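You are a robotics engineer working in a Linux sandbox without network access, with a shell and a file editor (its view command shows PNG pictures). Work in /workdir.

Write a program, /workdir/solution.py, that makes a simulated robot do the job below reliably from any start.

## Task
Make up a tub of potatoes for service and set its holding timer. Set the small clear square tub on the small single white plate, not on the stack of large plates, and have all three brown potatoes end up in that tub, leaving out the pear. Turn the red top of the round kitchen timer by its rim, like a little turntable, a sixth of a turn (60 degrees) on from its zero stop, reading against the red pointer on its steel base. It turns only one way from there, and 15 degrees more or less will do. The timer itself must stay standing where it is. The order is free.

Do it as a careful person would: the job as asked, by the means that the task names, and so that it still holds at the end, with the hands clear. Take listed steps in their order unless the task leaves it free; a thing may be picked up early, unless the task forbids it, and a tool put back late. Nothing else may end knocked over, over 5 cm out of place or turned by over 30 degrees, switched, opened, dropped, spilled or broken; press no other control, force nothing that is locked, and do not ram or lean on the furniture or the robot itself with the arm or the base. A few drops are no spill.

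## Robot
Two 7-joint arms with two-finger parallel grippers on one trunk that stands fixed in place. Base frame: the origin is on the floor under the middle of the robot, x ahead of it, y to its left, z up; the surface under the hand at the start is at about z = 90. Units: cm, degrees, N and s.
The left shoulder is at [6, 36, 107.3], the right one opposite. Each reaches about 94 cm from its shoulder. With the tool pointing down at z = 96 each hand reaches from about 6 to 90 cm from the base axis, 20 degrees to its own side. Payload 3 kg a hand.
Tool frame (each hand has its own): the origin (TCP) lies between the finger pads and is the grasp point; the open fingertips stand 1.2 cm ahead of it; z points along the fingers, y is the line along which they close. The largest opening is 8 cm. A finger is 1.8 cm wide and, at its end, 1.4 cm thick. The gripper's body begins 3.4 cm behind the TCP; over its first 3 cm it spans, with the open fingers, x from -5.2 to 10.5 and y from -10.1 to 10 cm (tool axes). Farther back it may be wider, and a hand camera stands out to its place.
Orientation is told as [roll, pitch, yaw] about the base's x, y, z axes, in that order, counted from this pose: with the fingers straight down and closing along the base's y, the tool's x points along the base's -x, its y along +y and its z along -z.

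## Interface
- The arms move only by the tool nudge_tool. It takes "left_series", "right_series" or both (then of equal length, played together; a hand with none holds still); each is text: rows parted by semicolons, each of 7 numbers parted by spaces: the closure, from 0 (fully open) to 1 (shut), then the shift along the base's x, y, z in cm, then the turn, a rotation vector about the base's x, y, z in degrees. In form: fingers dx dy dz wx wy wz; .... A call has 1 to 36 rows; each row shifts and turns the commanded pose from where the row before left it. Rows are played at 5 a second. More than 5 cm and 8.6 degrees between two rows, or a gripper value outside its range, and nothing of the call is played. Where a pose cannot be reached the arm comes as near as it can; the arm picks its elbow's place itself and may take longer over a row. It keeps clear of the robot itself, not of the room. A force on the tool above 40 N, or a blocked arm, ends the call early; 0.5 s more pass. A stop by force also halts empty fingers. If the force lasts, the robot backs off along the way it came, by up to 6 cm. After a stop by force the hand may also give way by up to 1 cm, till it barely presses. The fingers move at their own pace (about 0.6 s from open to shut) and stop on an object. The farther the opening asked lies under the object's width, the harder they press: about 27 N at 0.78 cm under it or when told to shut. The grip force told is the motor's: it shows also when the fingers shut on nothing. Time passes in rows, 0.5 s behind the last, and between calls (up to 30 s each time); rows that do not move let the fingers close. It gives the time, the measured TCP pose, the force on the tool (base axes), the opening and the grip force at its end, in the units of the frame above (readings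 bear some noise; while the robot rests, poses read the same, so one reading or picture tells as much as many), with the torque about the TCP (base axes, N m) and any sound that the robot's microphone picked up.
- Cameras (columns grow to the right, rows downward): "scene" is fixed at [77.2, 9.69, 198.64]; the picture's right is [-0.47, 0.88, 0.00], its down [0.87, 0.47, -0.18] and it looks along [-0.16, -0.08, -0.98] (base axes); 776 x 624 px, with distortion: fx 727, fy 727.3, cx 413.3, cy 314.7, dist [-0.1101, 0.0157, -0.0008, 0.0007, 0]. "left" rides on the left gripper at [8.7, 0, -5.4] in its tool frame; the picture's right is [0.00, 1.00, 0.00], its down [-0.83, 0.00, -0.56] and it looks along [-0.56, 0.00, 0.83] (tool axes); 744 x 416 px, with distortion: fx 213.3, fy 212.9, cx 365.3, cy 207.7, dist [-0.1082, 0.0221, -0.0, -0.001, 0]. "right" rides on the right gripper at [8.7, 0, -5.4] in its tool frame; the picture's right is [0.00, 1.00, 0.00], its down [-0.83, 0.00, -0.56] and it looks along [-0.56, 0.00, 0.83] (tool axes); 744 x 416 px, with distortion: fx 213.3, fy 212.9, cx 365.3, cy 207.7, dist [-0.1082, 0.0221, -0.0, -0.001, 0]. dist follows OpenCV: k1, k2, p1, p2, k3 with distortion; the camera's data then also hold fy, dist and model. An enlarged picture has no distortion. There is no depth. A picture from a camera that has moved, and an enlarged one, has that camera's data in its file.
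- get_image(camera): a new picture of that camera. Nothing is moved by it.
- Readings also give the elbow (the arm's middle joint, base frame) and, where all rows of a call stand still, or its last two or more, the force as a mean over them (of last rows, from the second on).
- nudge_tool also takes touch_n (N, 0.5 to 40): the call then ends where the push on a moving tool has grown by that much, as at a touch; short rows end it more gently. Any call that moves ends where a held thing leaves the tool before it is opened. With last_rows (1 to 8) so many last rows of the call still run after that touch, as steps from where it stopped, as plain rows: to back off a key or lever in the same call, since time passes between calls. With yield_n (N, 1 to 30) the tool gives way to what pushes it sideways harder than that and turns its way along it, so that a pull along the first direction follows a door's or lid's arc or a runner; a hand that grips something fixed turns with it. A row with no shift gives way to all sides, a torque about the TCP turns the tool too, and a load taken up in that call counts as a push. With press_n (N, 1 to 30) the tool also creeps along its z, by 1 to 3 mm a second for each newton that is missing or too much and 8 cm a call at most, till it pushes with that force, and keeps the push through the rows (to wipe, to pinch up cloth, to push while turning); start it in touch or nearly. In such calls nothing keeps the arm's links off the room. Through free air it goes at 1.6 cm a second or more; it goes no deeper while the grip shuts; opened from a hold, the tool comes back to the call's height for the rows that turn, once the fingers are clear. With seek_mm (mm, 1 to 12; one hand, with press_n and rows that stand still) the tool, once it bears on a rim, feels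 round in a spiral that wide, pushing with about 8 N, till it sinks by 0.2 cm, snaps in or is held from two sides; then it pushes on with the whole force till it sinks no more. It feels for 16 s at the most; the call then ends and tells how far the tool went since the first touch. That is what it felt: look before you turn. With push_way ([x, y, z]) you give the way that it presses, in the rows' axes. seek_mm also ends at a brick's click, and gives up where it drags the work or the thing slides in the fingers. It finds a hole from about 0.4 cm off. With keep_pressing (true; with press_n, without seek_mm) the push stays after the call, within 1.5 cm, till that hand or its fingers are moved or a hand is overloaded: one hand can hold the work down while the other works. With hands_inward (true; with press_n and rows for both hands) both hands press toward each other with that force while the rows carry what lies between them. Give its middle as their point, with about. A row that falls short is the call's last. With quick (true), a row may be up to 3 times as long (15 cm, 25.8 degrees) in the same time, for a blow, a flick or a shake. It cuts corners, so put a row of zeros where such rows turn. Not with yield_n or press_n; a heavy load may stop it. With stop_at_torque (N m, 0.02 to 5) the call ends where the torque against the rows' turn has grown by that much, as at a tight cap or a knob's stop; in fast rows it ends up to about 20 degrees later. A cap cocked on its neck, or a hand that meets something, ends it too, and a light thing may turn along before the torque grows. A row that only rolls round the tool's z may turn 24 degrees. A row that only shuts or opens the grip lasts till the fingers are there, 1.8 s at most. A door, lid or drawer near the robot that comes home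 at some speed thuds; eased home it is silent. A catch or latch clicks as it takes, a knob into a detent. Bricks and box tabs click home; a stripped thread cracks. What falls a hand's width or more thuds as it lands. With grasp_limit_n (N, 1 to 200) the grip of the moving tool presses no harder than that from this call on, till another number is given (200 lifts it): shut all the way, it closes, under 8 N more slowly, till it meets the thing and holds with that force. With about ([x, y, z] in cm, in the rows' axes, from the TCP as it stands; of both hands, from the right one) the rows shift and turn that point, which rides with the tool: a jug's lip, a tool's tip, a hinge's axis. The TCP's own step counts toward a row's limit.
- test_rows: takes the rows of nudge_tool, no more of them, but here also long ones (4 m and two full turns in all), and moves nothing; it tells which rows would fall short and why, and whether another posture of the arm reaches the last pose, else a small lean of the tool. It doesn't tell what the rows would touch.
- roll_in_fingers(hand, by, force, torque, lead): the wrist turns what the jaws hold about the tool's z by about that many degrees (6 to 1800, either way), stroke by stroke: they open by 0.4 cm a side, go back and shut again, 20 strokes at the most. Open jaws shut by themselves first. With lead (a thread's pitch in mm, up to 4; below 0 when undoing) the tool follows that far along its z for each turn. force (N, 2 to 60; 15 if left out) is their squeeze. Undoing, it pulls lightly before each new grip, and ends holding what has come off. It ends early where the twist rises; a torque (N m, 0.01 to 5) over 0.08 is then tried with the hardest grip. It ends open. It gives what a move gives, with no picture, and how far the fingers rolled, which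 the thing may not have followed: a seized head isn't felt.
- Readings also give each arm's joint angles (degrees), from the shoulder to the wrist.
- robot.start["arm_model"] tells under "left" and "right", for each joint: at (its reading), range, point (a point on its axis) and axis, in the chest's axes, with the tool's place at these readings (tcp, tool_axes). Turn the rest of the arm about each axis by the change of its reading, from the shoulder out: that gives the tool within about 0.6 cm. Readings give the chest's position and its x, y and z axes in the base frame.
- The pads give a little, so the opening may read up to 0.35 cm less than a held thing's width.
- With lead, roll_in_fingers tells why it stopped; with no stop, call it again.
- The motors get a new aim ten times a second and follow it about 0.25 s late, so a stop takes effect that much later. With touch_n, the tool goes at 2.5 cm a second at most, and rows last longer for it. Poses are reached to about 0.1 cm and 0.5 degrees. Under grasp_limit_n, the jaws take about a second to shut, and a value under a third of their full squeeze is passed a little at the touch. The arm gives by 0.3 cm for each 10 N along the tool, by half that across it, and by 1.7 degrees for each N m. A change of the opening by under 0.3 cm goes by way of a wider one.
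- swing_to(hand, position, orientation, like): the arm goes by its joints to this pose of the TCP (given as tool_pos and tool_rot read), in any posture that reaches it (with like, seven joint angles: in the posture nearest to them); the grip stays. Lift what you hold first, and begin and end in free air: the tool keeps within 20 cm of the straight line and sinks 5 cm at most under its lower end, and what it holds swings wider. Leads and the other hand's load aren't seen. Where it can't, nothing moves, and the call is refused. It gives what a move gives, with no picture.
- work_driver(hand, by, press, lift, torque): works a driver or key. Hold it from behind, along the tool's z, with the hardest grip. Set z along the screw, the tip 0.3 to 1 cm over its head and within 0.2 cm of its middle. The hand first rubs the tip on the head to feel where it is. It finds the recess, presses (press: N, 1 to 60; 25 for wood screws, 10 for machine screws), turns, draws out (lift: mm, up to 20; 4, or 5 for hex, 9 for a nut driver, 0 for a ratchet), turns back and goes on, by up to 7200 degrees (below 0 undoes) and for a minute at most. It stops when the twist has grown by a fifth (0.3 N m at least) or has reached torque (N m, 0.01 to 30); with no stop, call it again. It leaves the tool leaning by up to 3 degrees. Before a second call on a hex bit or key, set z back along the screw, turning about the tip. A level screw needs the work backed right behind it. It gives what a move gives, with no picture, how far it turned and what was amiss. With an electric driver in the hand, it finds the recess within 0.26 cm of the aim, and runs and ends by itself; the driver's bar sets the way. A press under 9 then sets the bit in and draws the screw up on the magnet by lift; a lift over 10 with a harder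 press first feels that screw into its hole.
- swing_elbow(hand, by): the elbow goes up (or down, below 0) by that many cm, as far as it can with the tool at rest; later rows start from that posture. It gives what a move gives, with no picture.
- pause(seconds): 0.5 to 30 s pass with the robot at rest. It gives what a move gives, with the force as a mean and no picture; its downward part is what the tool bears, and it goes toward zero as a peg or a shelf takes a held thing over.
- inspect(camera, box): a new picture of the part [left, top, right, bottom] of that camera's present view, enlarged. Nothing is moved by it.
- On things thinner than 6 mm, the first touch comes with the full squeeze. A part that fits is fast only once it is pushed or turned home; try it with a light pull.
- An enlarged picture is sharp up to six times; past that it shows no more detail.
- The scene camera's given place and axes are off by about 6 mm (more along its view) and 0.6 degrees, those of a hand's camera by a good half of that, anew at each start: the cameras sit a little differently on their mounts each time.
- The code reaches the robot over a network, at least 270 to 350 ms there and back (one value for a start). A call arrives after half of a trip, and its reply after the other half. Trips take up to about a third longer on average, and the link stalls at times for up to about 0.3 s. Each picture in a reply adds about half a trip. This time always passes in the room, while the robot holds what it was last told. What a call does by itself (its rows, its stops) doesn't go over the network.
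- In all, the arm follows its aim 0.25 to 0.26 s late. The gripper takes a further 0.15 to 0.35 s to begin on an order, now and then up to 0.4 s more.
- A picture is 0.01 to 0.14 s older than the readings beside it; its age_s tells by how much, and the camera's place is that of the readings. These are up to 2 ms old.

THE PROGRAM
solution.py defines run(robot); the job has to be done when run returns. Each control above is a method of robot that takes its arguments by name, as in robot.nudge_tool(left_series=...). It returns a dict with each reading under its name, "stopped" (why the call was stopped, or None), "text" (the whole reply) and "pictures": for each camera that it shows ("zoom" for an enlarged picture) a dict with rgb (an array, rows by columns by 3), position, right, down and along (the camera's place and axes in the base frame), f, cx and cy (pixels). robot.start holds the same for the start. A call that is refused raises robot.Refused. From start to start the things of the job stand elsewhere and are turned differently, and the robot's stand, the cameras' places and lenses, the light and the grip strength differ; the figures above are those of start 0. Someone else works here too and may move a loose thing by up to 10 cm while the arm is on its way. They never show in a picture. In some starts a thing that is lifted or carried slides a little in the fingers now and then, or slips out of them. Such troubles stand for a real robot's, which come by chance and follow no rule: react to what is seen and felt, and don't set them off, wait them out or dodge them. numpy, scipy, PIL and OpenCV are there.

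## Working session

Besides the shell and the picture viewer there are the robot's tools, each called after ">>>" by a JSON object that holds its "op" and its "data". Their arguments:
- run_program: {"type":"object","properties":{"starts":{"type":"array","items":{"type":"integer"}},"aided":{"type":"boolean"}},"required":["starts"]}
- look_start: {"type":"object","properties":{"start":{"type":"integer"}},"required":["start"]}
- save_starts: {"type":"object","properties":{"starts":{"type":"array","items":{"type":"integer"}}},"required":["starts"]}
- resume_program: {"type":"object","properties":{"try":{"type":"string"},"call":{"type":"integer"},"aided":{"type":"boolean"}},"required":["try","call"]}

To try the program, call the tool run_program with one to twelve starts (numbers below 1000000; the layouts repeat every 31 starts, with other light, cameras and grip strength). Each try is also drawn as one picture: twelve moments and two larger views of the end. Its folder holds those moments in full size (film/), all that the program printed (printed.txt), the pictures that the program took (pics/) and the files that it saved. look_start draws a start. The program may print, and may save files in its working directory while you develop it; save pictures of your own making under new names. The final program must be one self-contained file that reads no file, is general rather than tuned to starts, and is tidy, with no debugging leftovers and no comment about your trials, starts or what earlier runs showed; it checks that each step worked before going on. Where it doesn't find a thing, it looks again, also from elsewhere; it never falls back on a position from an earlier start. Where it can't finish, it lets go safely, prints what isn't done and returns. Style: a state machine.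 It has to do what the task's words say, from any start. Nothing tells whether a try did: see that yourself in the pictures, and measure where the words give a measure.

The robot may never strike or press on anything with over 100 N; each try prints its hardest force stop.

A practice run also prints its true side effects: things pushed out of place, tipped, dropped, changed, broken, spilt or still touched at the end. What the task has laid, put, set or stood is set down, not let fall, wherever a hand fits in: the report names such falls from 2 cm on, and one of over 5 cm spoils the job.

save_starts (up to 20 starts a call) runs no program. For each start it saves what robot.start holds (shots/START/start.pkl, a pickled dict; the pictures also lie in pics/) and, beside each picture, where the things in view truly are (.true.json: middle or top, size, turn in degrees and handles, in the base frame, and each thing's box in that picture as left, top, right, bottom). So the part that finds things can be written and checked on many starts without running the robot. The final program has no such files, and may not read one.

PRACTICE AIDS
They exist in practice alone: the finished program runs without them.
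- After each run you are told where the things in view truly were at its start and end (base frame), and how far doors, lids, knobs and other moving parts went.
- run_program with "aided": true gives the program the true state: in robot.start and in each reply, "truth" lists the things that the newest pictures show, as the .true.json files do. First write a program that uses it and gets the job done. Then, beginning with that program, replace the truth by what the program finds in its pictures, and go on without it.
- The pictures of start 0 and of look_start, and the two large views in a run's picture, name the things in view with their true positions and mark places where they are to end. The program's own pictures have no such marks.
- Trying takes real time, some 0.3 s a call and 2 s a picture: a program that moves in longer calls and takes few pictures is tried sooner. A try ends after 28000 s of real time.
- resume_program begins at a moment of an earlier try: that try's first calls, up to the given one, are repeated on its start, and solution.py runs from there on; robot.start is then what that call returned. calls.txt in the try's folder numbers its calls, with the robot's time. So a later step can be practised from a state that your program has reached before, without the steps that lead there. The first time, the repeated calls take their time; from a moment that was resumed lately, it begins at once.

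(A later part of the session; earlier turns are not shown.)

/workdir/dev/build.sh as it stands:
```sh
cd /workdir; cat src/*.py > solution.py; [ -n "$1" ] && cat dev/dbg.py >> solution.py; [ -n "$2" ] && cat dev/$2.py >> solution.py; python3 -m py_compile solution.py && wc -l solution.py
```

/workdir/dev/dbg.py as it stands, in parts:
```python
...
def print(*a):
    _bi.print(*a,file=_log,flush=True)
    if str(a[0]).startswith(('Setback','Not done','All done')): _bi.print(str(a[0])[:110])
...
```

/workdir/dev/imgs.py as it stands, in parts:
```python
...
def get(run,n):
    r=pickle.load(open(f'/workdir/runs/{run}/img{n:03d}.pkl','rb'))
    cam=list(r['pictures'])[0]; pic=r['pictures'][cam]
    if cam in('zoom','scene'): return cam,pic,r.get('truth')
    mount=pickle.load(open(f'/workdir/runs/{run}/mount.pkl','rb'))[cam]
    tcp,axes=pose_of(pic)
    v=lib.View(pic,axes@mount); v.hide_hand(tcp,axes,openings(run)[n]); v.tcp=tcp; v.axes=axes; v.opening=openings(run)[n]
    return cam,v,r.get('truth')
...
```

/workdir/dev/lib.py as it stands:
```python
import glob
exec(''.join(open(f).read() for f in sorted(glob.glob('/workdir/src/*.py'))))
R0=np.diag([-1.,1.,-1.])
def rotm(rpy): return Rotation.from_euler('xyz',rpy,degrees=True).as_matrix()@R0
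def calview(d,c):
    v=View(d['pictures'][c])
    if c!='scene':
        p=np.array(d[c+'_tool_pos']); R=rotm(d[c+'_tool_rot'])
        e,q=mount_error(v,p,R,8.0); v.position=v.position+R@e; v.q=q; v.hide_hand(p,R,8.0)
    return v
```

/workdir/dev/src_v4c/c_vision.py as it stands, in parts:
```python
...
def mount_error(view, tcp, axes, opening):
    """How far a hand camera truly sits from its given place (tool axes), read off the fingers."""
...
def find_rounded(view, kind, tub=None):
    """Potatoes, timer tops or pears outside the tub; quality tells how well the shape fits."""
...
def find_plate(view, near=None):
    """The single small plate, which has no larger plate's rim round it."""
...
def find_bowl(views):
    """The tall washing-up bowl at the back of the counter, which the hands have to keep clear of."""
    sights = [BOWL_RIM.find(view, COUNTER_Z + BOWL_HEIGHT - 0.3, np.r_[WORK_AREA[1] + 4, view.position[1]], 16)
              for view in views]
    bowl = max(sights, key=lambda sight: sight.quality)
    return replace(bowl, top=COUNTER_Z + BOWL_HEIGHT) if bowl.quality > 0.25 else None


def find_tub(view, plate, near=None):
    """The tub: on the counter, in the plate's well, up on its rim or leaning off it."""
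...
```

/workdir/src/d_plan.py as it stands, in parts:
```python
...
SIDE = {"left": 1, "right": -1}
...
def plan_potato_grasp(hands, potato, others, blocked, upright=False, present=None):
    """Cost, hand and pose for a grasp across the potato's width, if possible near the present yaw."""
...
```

```bash
cd /workdir && cat src/f_job.py; cat dev/dbg.py; cat dev/ev.sh dev/lg.sh
```

```text
# ----------------------------------------------------------- state machine

PARK = (54.0, 40.0, COUNTER_Z + 28)
LOOKOUTS = (  # x, y, z of the left hand and of the right hand
    ((57, 22, COUNTER_Z + 30), (57, -20, COUNTER_Z + 30)),
    ((66, 8, COUNTER_Z + 27), (64, -34, COUNTER_Z + 27)),
    ((54, 38, COUNTER_Z + 27), (64, -2, COUNTER_Z + 27)),
)
TRIES = {"tub": 8, "check": 25, "potatoes": 20, "timer": 5, "turn": 5, "recover": 40}
MOVED = 2.5  # a thing seen farther than this from its known place has been moved


def followed(known, found):
    """What is known of a thing, unless a new sight of it shows that it has been moved."""
    return found if found and (not known or distance(found.xy, known.xy) > MOVED) else known


class Job:
    """Each state is a method that returns the next state, or None at the end."""

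    def __init__(self, robot):
        self.robot = robot
        self.readings = dict(robot.start)
        self.arms = {hand: Arm(robot, hand, self.readings) for hand in SIDE}
        self.plate = self.tub = self.timer = self.pear = self.bowl = None
        self.potatoes = []  # outside the tub
        self.footprints, self.counter = [], None
        self.tub_checked = None  # the tub as last seen from straight above, if untouched since
        self.just_checked = False
        self.heap, self.loaded = np.empty((0, 2)), 0
        self.pointer, self.wound, self.read_at = None, 0.0, None
        self.attempt, self.blocked = None, []  # hand and pose being tried, and those that failed
        self.tries = Counter()
        self.arm = self.grasp = self.goal = self.potato = None

    def run(self):
        state = self.begin
        while state:
            try:
                state = state()
            except (Setback, self.robot.Refused) as setback:
                print(f"Setback: {setback}")
                state = self.recover if self.may_try("recover") else None
        for arm in self.arms.values():
            if arm.closure:
                arm.open_to(FULL_OPENING)
        undone = self.undone()
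        print("Not done: " + "; ".join(undone.values()) if undone else "All done.")

    def may_try(self, step):
        self.tries[step] += 1
        return self.tries[step] <= TRIES[step]

    # What is known

    def things(self, but=None):
        known = [self.plate, self.tub, self.timer, self.pear, self.bowl, *self.potatoes]
        return [thing for thing in known if thing and thing is not but]

    def on_counter(self, xy, margin):
        """Whether a spot lies well among the places where things have stood."""
        ring = xy + margin * heading(np.arange(0, 360, 90)).T
        return (self.counter.find_simplex(ring) >= 0).all()

    def tub_off_centre(self):
        return distance(self.tub.xy, self.plate.xy) if self.tub and self.plate else np.inf

    def timer_now(self):
        elapsed = 0.0 if self.read_at is None else self.readings["time"] - self.read_at
        return max(0.0, self.wound - TIMER_RATE * elapsed)

    def undone(self):
        missing = {}
        if self.tub_off_centre() > (3.0 if self.loaded else 1.2 + 0.3 * self.tries["tub"]):
            missing["tub"] = "the tub is not on the small plate"
        if self.potatoes or self.loaded < POTATOES:
            missing["potatoes"] = "not all potatoes are in the tub"
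        if self.read_at is None or abs(self.timer_now() - TIMER_GOAL) > TIMER_SLACK:
            missing["timer"] = "the timer is not set"
        return missing

    def note_rounded(self, views, within=np.inf):
        """Bring the potatoes, the timer and the pear up to date; gives those seen that near a camera.

        What is not seen again stays on record, so that the hands keep clear of its place.
        """
        sighted = []

        def merged(kind, *known):
            found = [(thing.quality - distance(view.position, at_height(thing.xy, COUNTER_Z)) / 200, thing)
                     for view in views for thing in find_rounded(view, kind, self.tub)
                     if thing.quality > 0.45 and distance(view.position[:2], thing.xy) < within]
            kept, known = [], list(filter(None, known))
            for _, thing in sorted(found, key=lambda entry: -entry[0]):
                if all(distance(thing.xy, other.xy) > 4.5 for other in kept):
                    better = [old for old in known
                              if distance(old.xy, thing.xy) < MOVED and old.quality > thing.quality + 0.2]
                    kept.append(better[0] if better else thing)
            sighted.extend(kept)
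            return kept + [old for old in known if all(distance(old.xy, new.xy) > 4.5 for new in kept)]

        self.potatoes = merged("potato", *self.potatoes)
        self.pear = next(iter(merged("pear", self.pear)), None)
        self.timer = next(iter(merged("timer", self.timer)), None)
        return sighted

    def note_plate_and_tub(self, views):
        """Follow each in the view that is nearest to it, or search the newest views for it."""
        def sight(known, find):
            if known:
                view = min(views, key=lambda view: distance(view.position[:2], known.xy))
                return followed(known, find(view, known.xy))
            found = [(thing.quality - distance(view.position[:2], thing.xy) / 150, thing)
                     for view in views[-2:] for thing in [find(view, None)] if thing]
            return max(found, key=lambda entry: entry[0])[1] if found else None

        self.plate = sight(self.plate, find_plate)
        if not self.just_checked:
            self.tub = sight(self.tub, lambda view, near: find_tub(view, self.plate, near))

    def see_again(self, thing, view):
        """A potato or the timer as a close view shows it."""
        for seen in self.note_rounded([view], within=26):
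            if seen.kind == thing.kind and distance(seen.xy, thing.xy) < MOVED:
                return seen
        raise Setback(f"the {thing.kind} is not seen where it was")

    def take_arm(self, hand):
        """Make that arm the working one, with the other out of its way."""
        self.arm = self.arms[hand]
        for other in self.arms.values():
            if other is not self.arm:
                other.travel(pose_at((PARK[0], PARK[1] * SIDE[other.hand]), PARK[2], 0))
        return self.arm

    def nearest_hand(self, thing):
        return "left" if thing.xy[1] > 0 else "right"

    # Looking and deciding

    def begin(self):
        for arm in self.arms.values():
            if not (arm.calibrate(self.robot.start["pictures"].get(arm.hand)) or arm.calibrate()):
                print(f"The {arm.hand} camera is used as given.")
        return self.survey

    def survey(self):
        """Look over the counter with both hands, from further places while something is missing."""
        views = []
        for stations in LOOKOUTS:
            goals = {hand: pose_at(spot, spot[2], 0) for hand, spot in zip(SIDE, stations)}
            for arm in sorted(self.arms.values(),
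                              key=lambda arm: SIDE[arm.hand] * (arm.aim[1] - goals[arm.hand][1])):
                arm.travel(goals[arm.hand])
                arm.untwist()
            views += [arm.look() for arm in self.arms.values()]
            self.note_plate_and_tub(views)
            self.bowl = self.bowl or find_bowl(views[-2:])
            if stations is LOOKOUTS[-1]:
                views.append(View(self.robot.get_image(camera="scene")["pictures"]["scene"]))
            self.potatoes = []
            self.note_rounded(views)
            if self.plate and self.tub and self.timer and len(self.potatoes) + self.loaded >= POTATOES:
                break
        self.footprints += [thing.xy + 0.7 * turned(outline(SOLIDS[thing.kind][0][0], 2.0)[0], thing.yaw)
                            for thing in self.things(but=self.bowl)]
        self.counter = Delaunay(np.vstack(self.footprints)) if self.footprints else None
        self.just_checked = False
        return self.decide

    def decide(self):
        undone = self.undone()
        for step, due, state in (
                ("check", self.tub and self.tub is not self.tub_checked, self.check_tub),
                ("tub", "tub" in undone and self.tub and self.plate, self.grasp_tub),
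                ("potatoes", self.tub and self.potatoes, self.grasp_potato),
                ("timer", "timer" in undone and self.timer, self.read_scale)):
            if due and self.may_try(step):
                return state
        return None

    def recover(self):
        """Rule out the pose that was being tried, put back what is held, let go and come up."""
        if self.attempt:
            self.blocked.append(self.attempt)
            self.attempt = None
        for arm in self.arms.values():
            if arm.holding:
                arm.settle()
            if arm.holding in ("tub", "potato"):
                self.put_back(arm)
            if arm.closure == 1.0:
                arm.open_to(TUB_OPENING if arm.aim[2] > TUB_GRIP_Z - 1 else FULL_OPENING)
            arm.rise()
            if arm.closure:
                arm.open_to(FULL_OPENING)
        return self.survey

    def put_back(self, arm):
        """Set a held thing down where it was taken, or after another setback where it is."""
        grasp, self.grasp = self.grasp, None
        if grasp is not None:
            arm.move(with_z(grasp, max(arm.aim[2], grasp[2] + 1)), stride=1.5)
        if arm.holding == "tub":
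            self.set_tub_down(TUB_GRIP_Z if grasp is None else grasp[2])
        else:
            arm.feel(with_z(arm.aim, POTATO_GRIP_Z - 0.5), force=2.5)
            arm.open_to(FULL_OPENING)

    def hold(self, kind, narrowest, widest, force=200):
        """Shut the fingers and make sure that they stop on a thing of the right width."""
        if not narrowest < self.arm.shut(force) < widest:
            raise Setback(f"the fingers missed the {kind}")
        self.arm.holding, self.attempt = kind, None

    # The tub

    def check_tub(self):
        """Look into the tub from above, and from a little aside if need be; count what it holds."""
        hand = self.nearest_hand(self.plate or self.tub)
        if not reaches(hand, pose_at(self.tub.xy + (4, 0), TRAVEL_Z, 0)):
            hand = self.nearest_hand(self.tub)
        arm, expected, asides = self.take_arm(hand), self.tub, deque((0.0, -6.0, 6.0))
        for _ in range(4):
            arm.travel(overhead(hand, expected, asides[0]))
            view = arm.look()
            if self.plate and view.shows(self.plate.xy, PLATE_RADIUS, self.plate.top):
                self.plate = followed(self.plate, find_plate(view, self.plate.xy))
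            self.tub = self.tub_checked = find_tub(view, self.plate, expected.xy)
            if not self.tub:
                asides.rotate(-1)
            elif distance(self.tub.xy, expected.xy) < MOVED:
                break
            expected = self.tub or expected
        if not self.tub:
            raise Setback("the tub is not seen where it was")
        heap = find_heap(view, self.tub)
        if len(heap) < 15:
            self.loaded = 0
        elif len(heap) > len(self.heap) + 5:
            self.loaded += 1
        self.heap = heap
        if self.plate and "tub" in self.undone() and self.may_try("tub"):
            return self.grasp_tub
        self.just_checked = True
        return self.survey

    def grasp_tub(self):
        plan = plan_tub_grasp(self.tub, self.plate.xy, self.things(but=self.tub), self.blocked)
        if not plan:
            raise Setback("no hand can take the tub")
        _, hand, self.grasp, self.goal = plan
        arm = self.take_arm(hand)
        self.attempt, self.tub_checked = (hand, self.grasp), None
        arm.open_to(TUB_OPENING)
        arm.travel(backed(self.grasp, APPROACH))
        arm.descend(self.grasp)
        self.hold("tub", 0.15, 2.0)
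        return self.place_tub

    def place_tub(self):
        arm, tub, grasp = self.arm, self.tub, self.grasp
        arm.carry(*plan_carry(arm.hand, grasp, self.goal, tub, self.things(but=tub), self.on_counter),
                  stride=1.5)
        plate = followed(self.plate, find_plate(arm.look(), self.plate.xy))
        goal = self.goal + np.r_[plate.xy - self.plate.xy, 0, 0, 0, 0]
        self.plate = plate
        arm.carry(with_z(goal, arm.aim[2]), stride=1.5)
        self.set_tub_down(goal[2])
        self.tub = Thing("tub", plate.xy, tub.yaw + goal[5] - grasp[5], COUNTER_Z + TUB_SEAT + TUB_HEIGHT)
        arm.rise()
        arm.open_to(FULL_OPENING)
        return self.check_tub

    def set_tub_down(self, level):
        """Lower the tub until it stands, which it should with the hand at that level, and let go.

        A tub that has slid hangs by its flange on a finger. The loosened fingers then go on down
        along the wall, so that they do not drag it when they open.
        """
        arm = self.arm
        arm.feel(with_z(arm.aim, level - 1.5), force=3.0)
        if arm.aim[2] > level + 0.6:
            arm.open_to(arm.opening + 1.0)
            arm.feel(with_z(arm.aim, level), force=5.0)
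        arm.open_to(TUB_OPENING)
        arm.move(backed(arm.aim, 5), stride=1.5)

    # The potatoes

    def plan_potato(self, potato, present=None):
        """Cost, hand, pose and whether that hand can put it straight into the tub."""
        if sum(distance(pose[:2], potato.xy) < 3 for _, pose in self.blocked) >= 3:
            return None
        others = self.things(but=potato)
        plan = plan_potato_grasp([self.nearest_hand(self.tub)], potato, others, self.blocked, True, present)
        if plan and plan[0] < (4 if present is None else 7):
            return (*plan, True)
        plan = plan_potato_grasp(SIDE, potato, others, self.blocked, False, present)
        return plan and (plan[0] + 10, *plan[1:], False)

    def grasp_potato(self):
        plans = [(plan[0] + distance(potato.xy, self.tub.xy) / 8, potato, plan)
                 for potato in self.potatoes for plan in [self.plan_potato(potato)] if plan]
        if not plans:
            return self.push_potato
        _, potato, (_, hand, grasp, direct) = min(plans, key=lambda entry: entry[0])
        for looks_left in (3, 2, 1, 0):
            arm = self.take_arm(hand)
            self.attempt = hand, grasp
            change = np.abs(backed(grasp, APPROACH) - arm.aim)
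            if looks_left < 3 and change[:2].max() < 3.5 and change[5] < 25:
                break
            arm.travel(backed(grasp, APPROACH))
            if not looks_left:
                break
            potato = self.see_again(potato, arm.look())
            plan = self.plan_potato(potato, grasp[5])
            if not plan:
                return self.decide
            _, hand, grasp, direct = plan
        arm.descend(grasp)
        self.hold("potato", 4.5, 7.6)
        self.potato, self.grasp = potato, grasp
        return self.load_potato if direct else self.relay_potato

    def push_potato(self):
        """Push a potato that no hand can take away from what hems it in."""
        plans = [plan_push(potato, self.things(but=potato), self.blocked, self.on_counter)
                 for potato in self.potatoes]
        if not any(plans):
            raise Setback("no hand can get at a potato")
        _, hand, start, end = min(filter(None, plans), key=lambda plan: plan[0])
        arm = self.take_arm(hand)
        self.attempt = hand, start
        arm.open_to(PUSH_OPENING)
        arm.travel(backed(start, APPROACH))
        arm.descend(start)
        jammed = arm.feel(end) > PUSH / 2
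        arm.move(backed(arm.aim, APPROACH), stride=2.0)
        if jammed:
            raise Setback("the potato does not give way")
        self.attempt, self.blocked = None, []
        arm.rise()
        arm.open_to(FULL_OPENING)
        return self.survey

    def relay_potato(self):
        """Lay the potato down where the hand that reaches the tub can take it."""
        arm, potato, grasp = self.arm, self.potato, self.grasp
        others = self.things(but=potato)
        plan = plan_relay(arm.hand, grasp, potato, self.nearest_hand(self.tub), others, self.on_counter)
        if not plan:
            raise Setback("there is no room to pass the potato on")
        place = plan[1]
        arm.carry(*plan_carry(arm.hand, grasp, place, potato, others, self.on_counter), stride=2.0)
        arm.feel(with_z(place, place[2] - 0.3), force=2.5)
        arm.open_to(FULL_OPENING)
        arm.move(backed(arm.aim, 6), stride=2.0)
        return self.survey

    def load_potato(self):
        arm, tub = self.arm, self.tub
        drops = plan_drops(tub, self.heap, self.grasp[5])
        above = pose_at(tub.xy, tub.top + 6.5, drops[0][1])
        self.tub_checked = None
        arm.carry(drawn_in(arm.hand, with_z(self.grasp, above[2])), above, stride=2.5)
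        seen = find_tub(arm.look(), self.plate, tub.xy)
        if not seen:
            arm.move(pose_at(tub.xy + (3, 0), tub.top + 14, 0), stride=2.5)
            seen = find_tub(arm.look(), self.plate, tub.xy)
            arm.move(above, stride=2.5)
        if not seen or distance(seen.xy, tub.xy) > MOVED:
            self.tub = seen
            raise Setback("the tub is no longer where it was")
        touches = []
        for xy, yaw in drops[:4]:
            touches.append((self.lower_into_tub(xy, yaw), xy, yaw))
            if touches[-1][0] < tub.top - 0.2:
                break
        else:
            depth, xy, yaw = min(touches, key=lambda touch: touch[0])
            if depth > tub.top + 2.0:
                raise Setback("the potato does not go into the tub")
            self.lower_into_tub(xy, yaw)
        arm.open_to(arm.opening + 0.7)
        arm.rise()
        arm.open_to(FULL_OPENING)
        return self.check_tub

    def lower_into_tub(self, xy, yaw):
        """Let the held potato down until something touches; gives the height reached."""
        arm, top = self.arm, self.tub.top
        entry = pose_at((xy + self.tub.xy) / 2, top + 5, yaw)
        arm.carry(with_z(arm.aim, max(arm.aim[2], entry[2])), entry, stride=3.0)
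        arm.feel(pose_at(xy, top, yaw), pose_at(xy, top - BODY_BACK + 0.25, yaw), force=2.5)
        return arm.aim[2]

    # The timer

    def view_timer(self, pose):
        """Look at the timer from that pose and make sure of its place."""
        self.arm.travel(pose)
        view = self.arm.look()
        self.timer = self.see_again(self.timer, view)
        return view

    def read_scale(self):
        """Look round the timer for the pointer and read the scale against it."""
        arm = self.take_arm(self.nearest_hand(self.timer))
        outward = bearing(self.timer.xy - shoulder(arm.hand)[:2])
        yaws = outward + SIDE[arm.hand] * np.linspace(LAST_JOINT[1] - 5, LAST_JOINT[0] + 5, 21)
        poses = [pose_at(self.timer.xy - 3 * heading(yaw), COUNTER_Z + 13.5, yaw) for yaw in yaws]
        poses = [pose for pose in poses[::4] + poses[2::4] + poses[1::2] if reaches(arm.hand, pose)]
        for _ in range(min(len(poses), 11)):
            if self.pointer is not None:
                poses.sort(key=lambda pose: abs(wrap(pose[5] + 180 - self.pointer)))
            view = self.view_timer(poses.pop(0))
            ring = self.timer.xy + outline((TIMER_RADIUS + 0.7,) * 3, 1.0)[0]
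            close = arm.look_closely(view, np.vstack([at_height(ring, COUNTER_Z + z) for z in (0, 7)]))
            pointer, reading = read_timer(close, self.timer.xy, self.timer_now())
            self.pointer = self.pointer if pointer is None else pointer
            if reading is not None:
                self.wound, self.read_at = reading, self.readings["time"]
                print(f"The timer reads {reading:.1f} degrees.")
                is_set = abs(reading - TIMER_GOAL - TIMER_LEAD) < TIMER_SLACK - TIMER_LEAD
                return self.survey if is_set or not self.may_try("turn") else self.turn_timer
        raise Setback("the timer's scale could not be read")

    def turn_timer(self):
        """Turn the top by its rim, pressing lightly so that the base stays as it stands."""
        arm, turn = self.arm, self.timer_now() - TIMER_GOAL - TIMER_LEAD - TIMER_GIVE
        others = self.things(but=self.timer)
        options = [(abs(yaw - arm.aim[5] + turn / 2) / 100 + yaw_cost(yaw),
                    pose_at(self.timer.xy, COUNTER_Z + 5.3, yaw)) for yaw in range(-200, 200, 10)]

        def extra(grasp):
            poses = [grasp + (0, 0, 0, 0, 0, share * turn) for share in np.linspace(0, 1, 6)]
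            if was_blocked(arm.hand, grasp, self.blocked) or not reaches(arm.hand, *poses):
                return np.inf
            return crowding(min(hand_clearance(pose, others) for pose in poses))

        plan = cheapest(options, extra)
        if not plan:
            raise Setback("there is no room to turn the timer")
        grasp = plan[1]
        self.attempt = arm.hand, grasp
        self.view_timer(backed(grasp, 8))
        grasp[:2] = self.timer.xy
        arm.descend(grasp)
        arm.trim()
        self.hold("timer", 2 * TIMER_RADIUS - 0.6, 2 * TIMER_RADIUS + 0.6, force=20)
        self.wound, self.read_at = self.timer_now() - turn, None
        arm.move(grasp + (0, 0, 0, 0, 0, turn), stride=1.6, dwell=6, press_n=6)
        arm.open_to(FULL_OPENING)
        arm.move(backed(arm.aim, 8), stride=2.0)
        return self.read_scale


def run(robot):
    Job(robot).run()


# ---- development logging
import pickle as _pk, time as _tm, builtins as _bi
_log=open('log.txt','w')
def print(*a):
    _bi.print(*a,file=_log,flush=True)
    if str(a[0]).startswith(('Setback','Not done','All done')): _bi.print(str(a[0])[:110])
class _Spy:
    def __init__(s, r): s._r=r; s.start=r.start; s.Refused=r.Refused; s.n=0; s.truth=None
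    def __getattr__(s, name):
        f=getattr(s._r,name)
        def g(**kw):
            rep=f(**kw); s.n+=1
            if name in('nudge_tool','swing_to'):
                h=kw.get('hand') or ('left' if 'left_series' in kw else 'right')
                j=rep[h+'_joint angles']
                print(f"   [{s.n}] t{rep['time']} {h[0]} {rep[h+'_tool_pos']} {rep[h+'_tool_rot']} F{rep[h+'_force']} T{rep[h+'_wrist_torque']} w{rep[h+'_gripper_width']} q{j[0]:.0f},{j[1]:.0f},{j[2]:.0f}", 'SWING' if name=='swing_to' else {k:v for k,v in kw.items() if 'series' not in k} or '', (rep['stopped'] or '')[:250], rep.get('sound',''))
                extra=[l for l in rep['text'].split('\n') if not l.startswith(('time','left_','right_','chest','left joints','right joints','stopped in'))]
                if extra: print('      TEXT',extra)
            if name in('get_image','inspect'):
                s.truth=rep.get('truth')
                _pk.dump({k:v for k,v in rep.items()},open(f'img{s.n:03d}.pkl','wb'))
                if name=='get_image': print(f"   [{s.n}] image {kw['camera']}", ' '.join(f"{t['name'].split()[-1]}{t['centre']}y{t.get('yaw',t.get('now'))}t{t.get('tilt','')}".replace(' ','') for t in (s.truth or []) if t['name'] in('clear tub','side plate','potato','dial','kitchen timer','pear')))
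            return rep
        return g
def run(robot):
    job=Job(_Spy(robot))
    for name in [n for n in dir(Job) if n in 'begin survey decide recover search grasp_tub place_tub check_tub grasp_potato relay_potato load_potato push_potato read_scale turn_timer finish'.split()]:
        def wrapm(f,name=name):
            def g():
                t=_tm.process_time(); print('STATE',name,'| loaded',job.loaded,'heap',len(job.heap),'|',' '.join(f"{k.kind}({k.xy[0]:.1f},{k.xy[1]:.1f},{k.yaw:.0f},q{k.quality:.2f})" for k in job.things() if name!='survey' or k.kind in('tub','plate')))
                try: return f()
                finally:
                    print('   cpu %.1f'%(_tm.process_time()-t))
                    if name=='begin': _pk.dump({h:a.mount_error for h,a in job.arms.items()},open('mount.pkl','wb'))
            return g
        setattr(job,name,wrapm(getattr(job,name)))
    job.run()
# events of runs (prefixes): setbacks, sounds, slides (opening changes while shut)
python3 - "$@" <<'P'
import sys,re,os,glob
for d in sorted(sum((glob.glob(f'/workdir/runs/{a}*') for a in sys.argv[1:]),[])):
    f=d+'/log.txt'; f=f if os.path.exists(f) else d+'/printed.txt'
    ev=[]; n=0; w0=None; st=''; rd=[]; heaps=[]
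    for l in open(f):
        m=re.match(r'\s+\[(\d+)\] t\S+ ([lr]) .* w([\d.]+)',l)
        if l.startswith('STATE'):
            st=l.split()[1]
            h=re.search(r'loaded (\d) heap (\d+)',l).groups()
            if not heaps or heaps[-1]!=h: heaps.append(h)
        if m:
            n=int(m.group(1)); w=float(m.group(3))
            if 'grasp_limit' in l: w0=w
            elif w0 is not None:
                if w>w0+(0.45 if w0>3 else 0.75): w0=None
                elif abs(w-w0)>0.2: ev.append(f'[{n}] {st} slide {w0}->{w}'); w0=w
            if 'SWING' in l: ev.append(f'[{n}] swing')
        if re.match(r'Setback|Not done|All done|Traceback|The \w+ camera',l) or 'TEXT' in l: ev.append(f'[{n}] {st} '+l.strip()[:170])
        if l.startswith('The timer reads'): rd.append(l.split()[3])
    print('==',os.path.basename(d),'timer',*rd,'heaps',*[':'.join(h) for h in heaps[1:]]); print('\n'.join('   '+e for e in ev))
P
# compact log of a run: dev/lg.sh run from to (call numbers)
python3 - "$@" <<'P'
import sys,re,os
d=sys.argv[1]; a=int(sys.argv[2]) if len(sys.argv)>2 else 0; b=int(sys.argv[3]) if len(sys.argv)>3 else 10**9
n=0; last=None
f=f'/workdir/runs/{d}/log.txt'
for l in open(f if os.path.exists(f) else f'/workdir/runs/{d}/printed.txt'):
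    m=re.match(r'\s+\[(\d+)\]',l)
    if m: n=int(m.group(1))
    if not a<=n<=b or 'cpu' in l or 'STATE decide' in l: continue
    l=l.strip().replace(', ',',')
    if ' image ' in l:
        items=l.split()[3:]
        new=[i for i in items if not last or i not in last]; last=items
        l=' '.join(l.split()[:3]+new)
    l=re.sub(r'stopped in row (\d+).*as much as was asked.*',r'TOUCH r\1',l)
    l=re.sub(r' T\[[^\]]*\]','',l) if '-T' not in sys.argv else l
    print(l[:250])
P
```

```bash
cd /workdir && bash dev/build.sh dbg && grep -c chaos solution.py; cp -r src dev/src_v4d
```

```text
1458 solution.py
0
```

>>> {"op": "run_program", "data": {"starts": [3301,3302,3303,3304,3305,3306,3307,3308,3309,3310,3311,3312]}}

```text
start 3301: the simulator could not run this start; take another

start 3302: the simulator could not run this start; take another

start 3303: the simulator could not run this start; take another

start 3304: the simulator could not run this start; take another

start 3305: the simulator could not run this start; take another

start 3306: the simulator could not run this start; take another

start 3307: the simulator could not run this start; take another

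start 3308: the simulator could not run this start; take another

start 3309: the simulator could not run this start; take another

start 3310: the simulator could not run this start; take another

start 3311: the simulator could not run this start; take another

start 3312: the simulator could not run this start; take another
```

```bash
cd /workdir; df -h . /tmp | cat; du -sh runs; ls -t runs | head -15; free -g | cat; uptime
```

```text
Filesystem      Size  Used Avail Use% Mounted on
/dev/vda        252G  5.8G   76G   8% /
/dev/vda        252G  5.8G   76G   8% /
4.2G	runs
018_start3311
018_start3304
018_start3307
018_start3305
018_start3312
018_start3303
018_start3309
018_start3302
018_start3301
018_start3306
018_start3310
018_start3308
017_start3213
017_start3210
017_start3215
               total        used        free      shared  buff/cache   available
Mem:               3           0           3           0           0           3
Swap:              0           0           0
 00:51:39 up  6:52,  0 users,  load average: 1.07, 0.79, 1.50
```

>>> {"op": "run_program", "data": {"starts": [3313]}}

```text
start 3313: the program ran to its end; ended at 421 s after 172 calls; force stops 0; side effects: none; picture: runs/019_start3313/film.png
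truly, at the start (base frame, cm): clear tub middle [76.0, -2.0, 95.0], turned -180.0 degrees; side plate middle [74.0, -21.0, 91.0], turned -180.0 degrees; potato middle [80.0, 18.1, 92.6], turned -27.0 degrees; potato middle [67.7, 28.5, 92.6], turned -69.0 degrees; potato middle [82.0, 32.0, 92.6], turned -180.0 degrees; dial middle [68.0, 12.3, 94.8], turned to 0.0 degrees (shut 0.0, open 355.0); pear middle [70.0, 42.0, 94.9], turned 180.0 degrees; kitchen timer middle [68.0, 12.3, 91.7], turned 109.0 degrees
truly, at the end (base frame, cm): clear tub middle [73.8, -21.7, 96.2], turned 176.0 degrees; side plate middle [73.9, -21.1, 91.0], turned 179.0 degrees; potato middle [71.1, -23.2, 94.3], turned -43.0 degrees; potato middle [76.8, -19.8, 94.8], turned -41.0 degrees; potato middle [72.9, -22.0, 98.9], turned 135.0 degrees; dial middle [67.9, 12.2, 94.8], turned to 60.9 degrees (shut 0.0, open 355.0); kitchen timer middle [67.9, 12.2, 91.7], turned 106.0 degrees; pear middle [70.0, 42.0, 94.9], turned 180.0 degrees
truly, parts that move: dial turns from 0 (shut) to 355 (open) degrees: 0 at the start, 0 to 63.5 on the way, 60.9 at the end; left clean ware counter sliding door slides from 0 (shut) to 590 (open) mm: 0 at the start, 0 to 0 on the way, 0 at the end
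All done.
```

```bash
cd /workdir && for d in runs/018_*; do echo $d $(ls $d | wc -l) $(ls $d | head -5 | tr '\n' ' '); done; ls -la runs/018_start3301 | head -20; tail -5 runs/018_start3301/log.txt 2>/dev/null | cut -c1-200; bash dev/ev.sh 019
```

```text
runs/018_start3301 12 img003.pkl img004.pkl img007.pkl img014.pkl img021.pkl
runs/018_start3302 7 img003.pkl img004.pkl log.txt mount.pkl pics
runs/018_start3303 12 img003.pkl img004.pkl img007.pkl img014.pkl img021.pkl
runs/018_start3304 8 img003.pkl img004.pkl img007.pkl log.txt mount.pkl
runs/018_start3305 10 img003.pkl img004.pkl img007.pkl img014.pkl img023.pkl
runs/018_start3306 13 img003.pkl img004.pkl img007.pkl img014.pkl img021.pkl
runs/018_start3307 15 img003.pkl img004.pkl img007.pkl img014.pkl img021.pkl
runs/018_start3308 13 img003.pkl img004.pkl img007.pkl img014.pkl img021.pkl
runs/018_start3309 7 img003.pkl img004.pkl log.txt mount.pkl pics
runs/018_start3310 13 img003.pkl img004.pkl img007.pkl img014.pkl img021.pkl
runs/018_start3311 11 img003.pkl img004.pkl img008.pkl img016.pkl img023.pkl
runs/018_start3312 8 img003.pkl img004.pkl img008.pkl log.txt mount.pkl
total 6452
drwxr-xr-x  4 agent agent   4096 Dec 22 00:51 .
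drwxr-xr-x 66 agent agent   4096 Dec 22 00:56 ..
drwxr-xr-x  2 agent agent   4096 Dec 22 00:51 .link
-rw-r--r--  1 agent agent 929202 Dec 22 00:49 img003.pkl
-rw-r--r--  1 agent agent 929203 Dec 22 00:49 img004.pkl
-rw-r--r--  1 agent agent 929203 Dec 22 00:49 img007.pkl
-rw-r--r--  1 agent agent 929203 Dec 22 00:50 img014.pkl
-rw-r--r--  1 agent agent 929203 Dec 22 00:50 img021.pkl
-rw-r--r--  1 agent agent 929202 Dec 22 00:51 img024.pkl
-rw-r--r--  1 agent agent 929203 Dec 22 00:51 img025.pkl
-rw-r--r--  1 agent agent   4617 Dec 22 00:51 log.txt
-rw-r--r--  1 agent agent    245 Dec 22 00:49 mount.pkl
drwxr-xr-x  2 agent agent   4096 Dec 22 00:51 pics
-rw-r--r--  1 agent agent      0 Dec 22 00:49 printed.txt
-rw-r--r--  1 agent agent  67202 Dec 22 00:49 solution.py
STATE decide | loaded 0 heap 0 | plate(68.7,-26.2,0,q0.80) tub(68.9,-26.0,-90,q0.79) timer(62.6,15.1,130,q0.96) pear(64.7,36.7,-141,q0.66) bowl(99.5,-19.2,0,q0.49) potato(62.3,25.2,159,q0.97) potato(7
   cpu 0.0
STATE grasp_potato | loaded 0 heap 0 | plate(68.7,-26.2,0,q0.80) tub(68.9,-26.0,-90,q0.79) timer(62.6,15.1,130,q0.96) pear(64.7,36.7,-141,q0.66) bowl(99.5,-19.2,0,q0.49) potato(62.3,25.2,159,q0.97) po
   [26] t58.9 r [53.84, -39.98, 118.05] [0.0, -0.2, 0.2] F[0.6, 0.1, 0.6] T[-0.02, 0.0, -0.02] w7.97 q4,-15,-8   
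   [27] t63.0 l [75.12, 14.04, 108.01] [8.1, 0.0, 85.6] F[-0.9, 0.6, 0.7] T[0.02, 0.01, -0.01] w8.0 q15,44,4   
== 019_start3313 timer 0.0 62.5 heaps 1:53 2:95 3:127
   [170] decide All done.
```

View /workdir/runs/019_start3313/film.png

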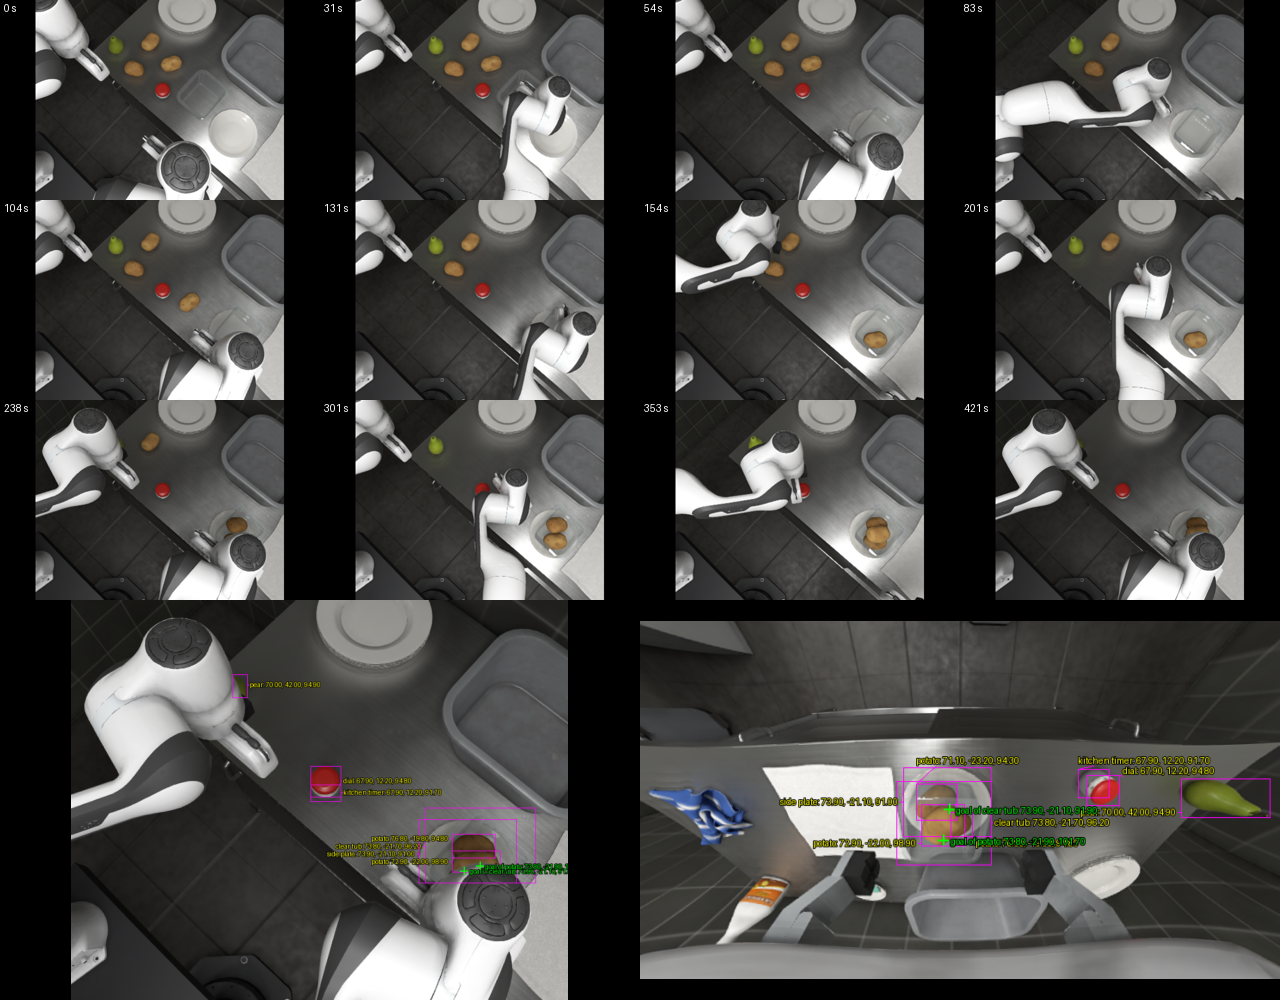

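```bash
cd /workdir && cat > dev/t18.py <<'E'
import sys,time,resource; sys.path.insert(0,'/workdir/dev')
def rss(tag): print(tag, resource.getrusage(resource.RUSAGE_SELF).ru_maxrss//1024,'MB', '%.1f s'%time.process_time())
from lib import *
import imgs
rss('import')
r='019_start3313'
_,l,_=imgs.get(r,3); _,v,_=imgs.get(r,4)
rss('views')
mount_error(l,l.tcp,l.axes,8.0); rss('mount')
p=find_plate(v); rss('plate')
t=find_tub(v,p); rss('tub')
b=find_bowl([l,v]); rss('bowl')
ps=find_rounded(l,'potato',t); rss('rounded')
g=plan_potato_grasp(SIDE,ps[0],[p,t,b]+ps[1:],[]); rss('grasp')
E
python3 dev/t18.py; rm -rf runs/018_*/img*.pkl
```

```text
import 85 MB 1.0 s
views 113 MB 1.3 s
mount 211 MB 1.6 s
plate 211 MB 1.8 s
tub 218 MB 2.8 s
bowl 218 MB 3.2 s
rounded 218 MB 3.4 s
grasp 218 MB 3.5 s
```

```bash
cd /workdir && bash dev/build.sh && python3 -m pyflakes solution.py 2>&1 | head; awk 'length>100{c++} END{print c" lines >100"}' solution.py; awk 'length>100{print FILENAME":"FNR": "length}' src/*.py | tr '\n' ' '; python3 - <<'E'
import ast,re
s=open('/workdir/solution.py').read()
t=ast.parse(s)
names=set()
for n in ast.walk(t):
    if isinstance(n,(ast.FunctionDef,ast.ClassDef)): names.add(n.name)
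    if isinstance(n,ast.Name) and isinstance(n.ctx,ast.Store): names.add(n.id)
    if isinstance(n,ast.Attribute) and isinstance(n.ctx,ast.Store): names.add(n.attr)
    if isinstance(n,ast.alias): names.add(n.asname or n.name)
    if isinstance(n,ast.arg): names.add(n.arg)
print('\nunused:',[n for n in names if len(re.findall(r'\b'+n+r'\b',s))<2])
E
cat dev/ed.py
```

```text
1419 solution.py
python3.13: No module named pyflakes
31 lines >100
src/c_vision.py:230: 102 src/c_vision.py:238: 101 src/c_vision.py:286: 101 src/c_vision.py:315: 101 src/c_vision.py:316: 111 src/c_vision.py:354: 102 src/c_vision.py:386: 101 src/d_plan.py:109: 109 src/d_plan.py:116: 112 src/d_plan.py:157: 102 src/d_plan.py:162: 107 src/d_plan.py:163: 105 src/d_plan.py:180: 111 src/d_plan.py:192: 108 src/d_plan.py:195: 104 src/d_plan.py:223: 113 src/d_plan.py:271: 103 src/e_arm.py:30: 102 src/e_arm.py:97: 102 src/e_arm.py:102: 104 src/f_job.py:85: 102 src/f_job.py:92: 107 src/f_job.py:99: 106 src/f_job.py:102: 103 src/f_job.py:165: 103 src/f_job.py:167: 105 src/f_job.py:265: 102 src/f_job.py:272: 106 src/f_job.py:298: 108 src/f_job.py:354: 104 src/f_job.py:422: 103 
unused: []
def sub(path, old, new, count=1):
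    path='/workdir/src/'+path
    s=open(path).read()
    assert old in s, (path, old)
    open(path,'w').write(s.replace(old,new,count))
def between(path, start, end, new):
    path='/workdir/src/'+path
    s=open(path).read()
    i=s.index(start); j=s.index(end,i) if end else len(s)
    open(path,'w').write(s[:i]+new+s[j:])
```

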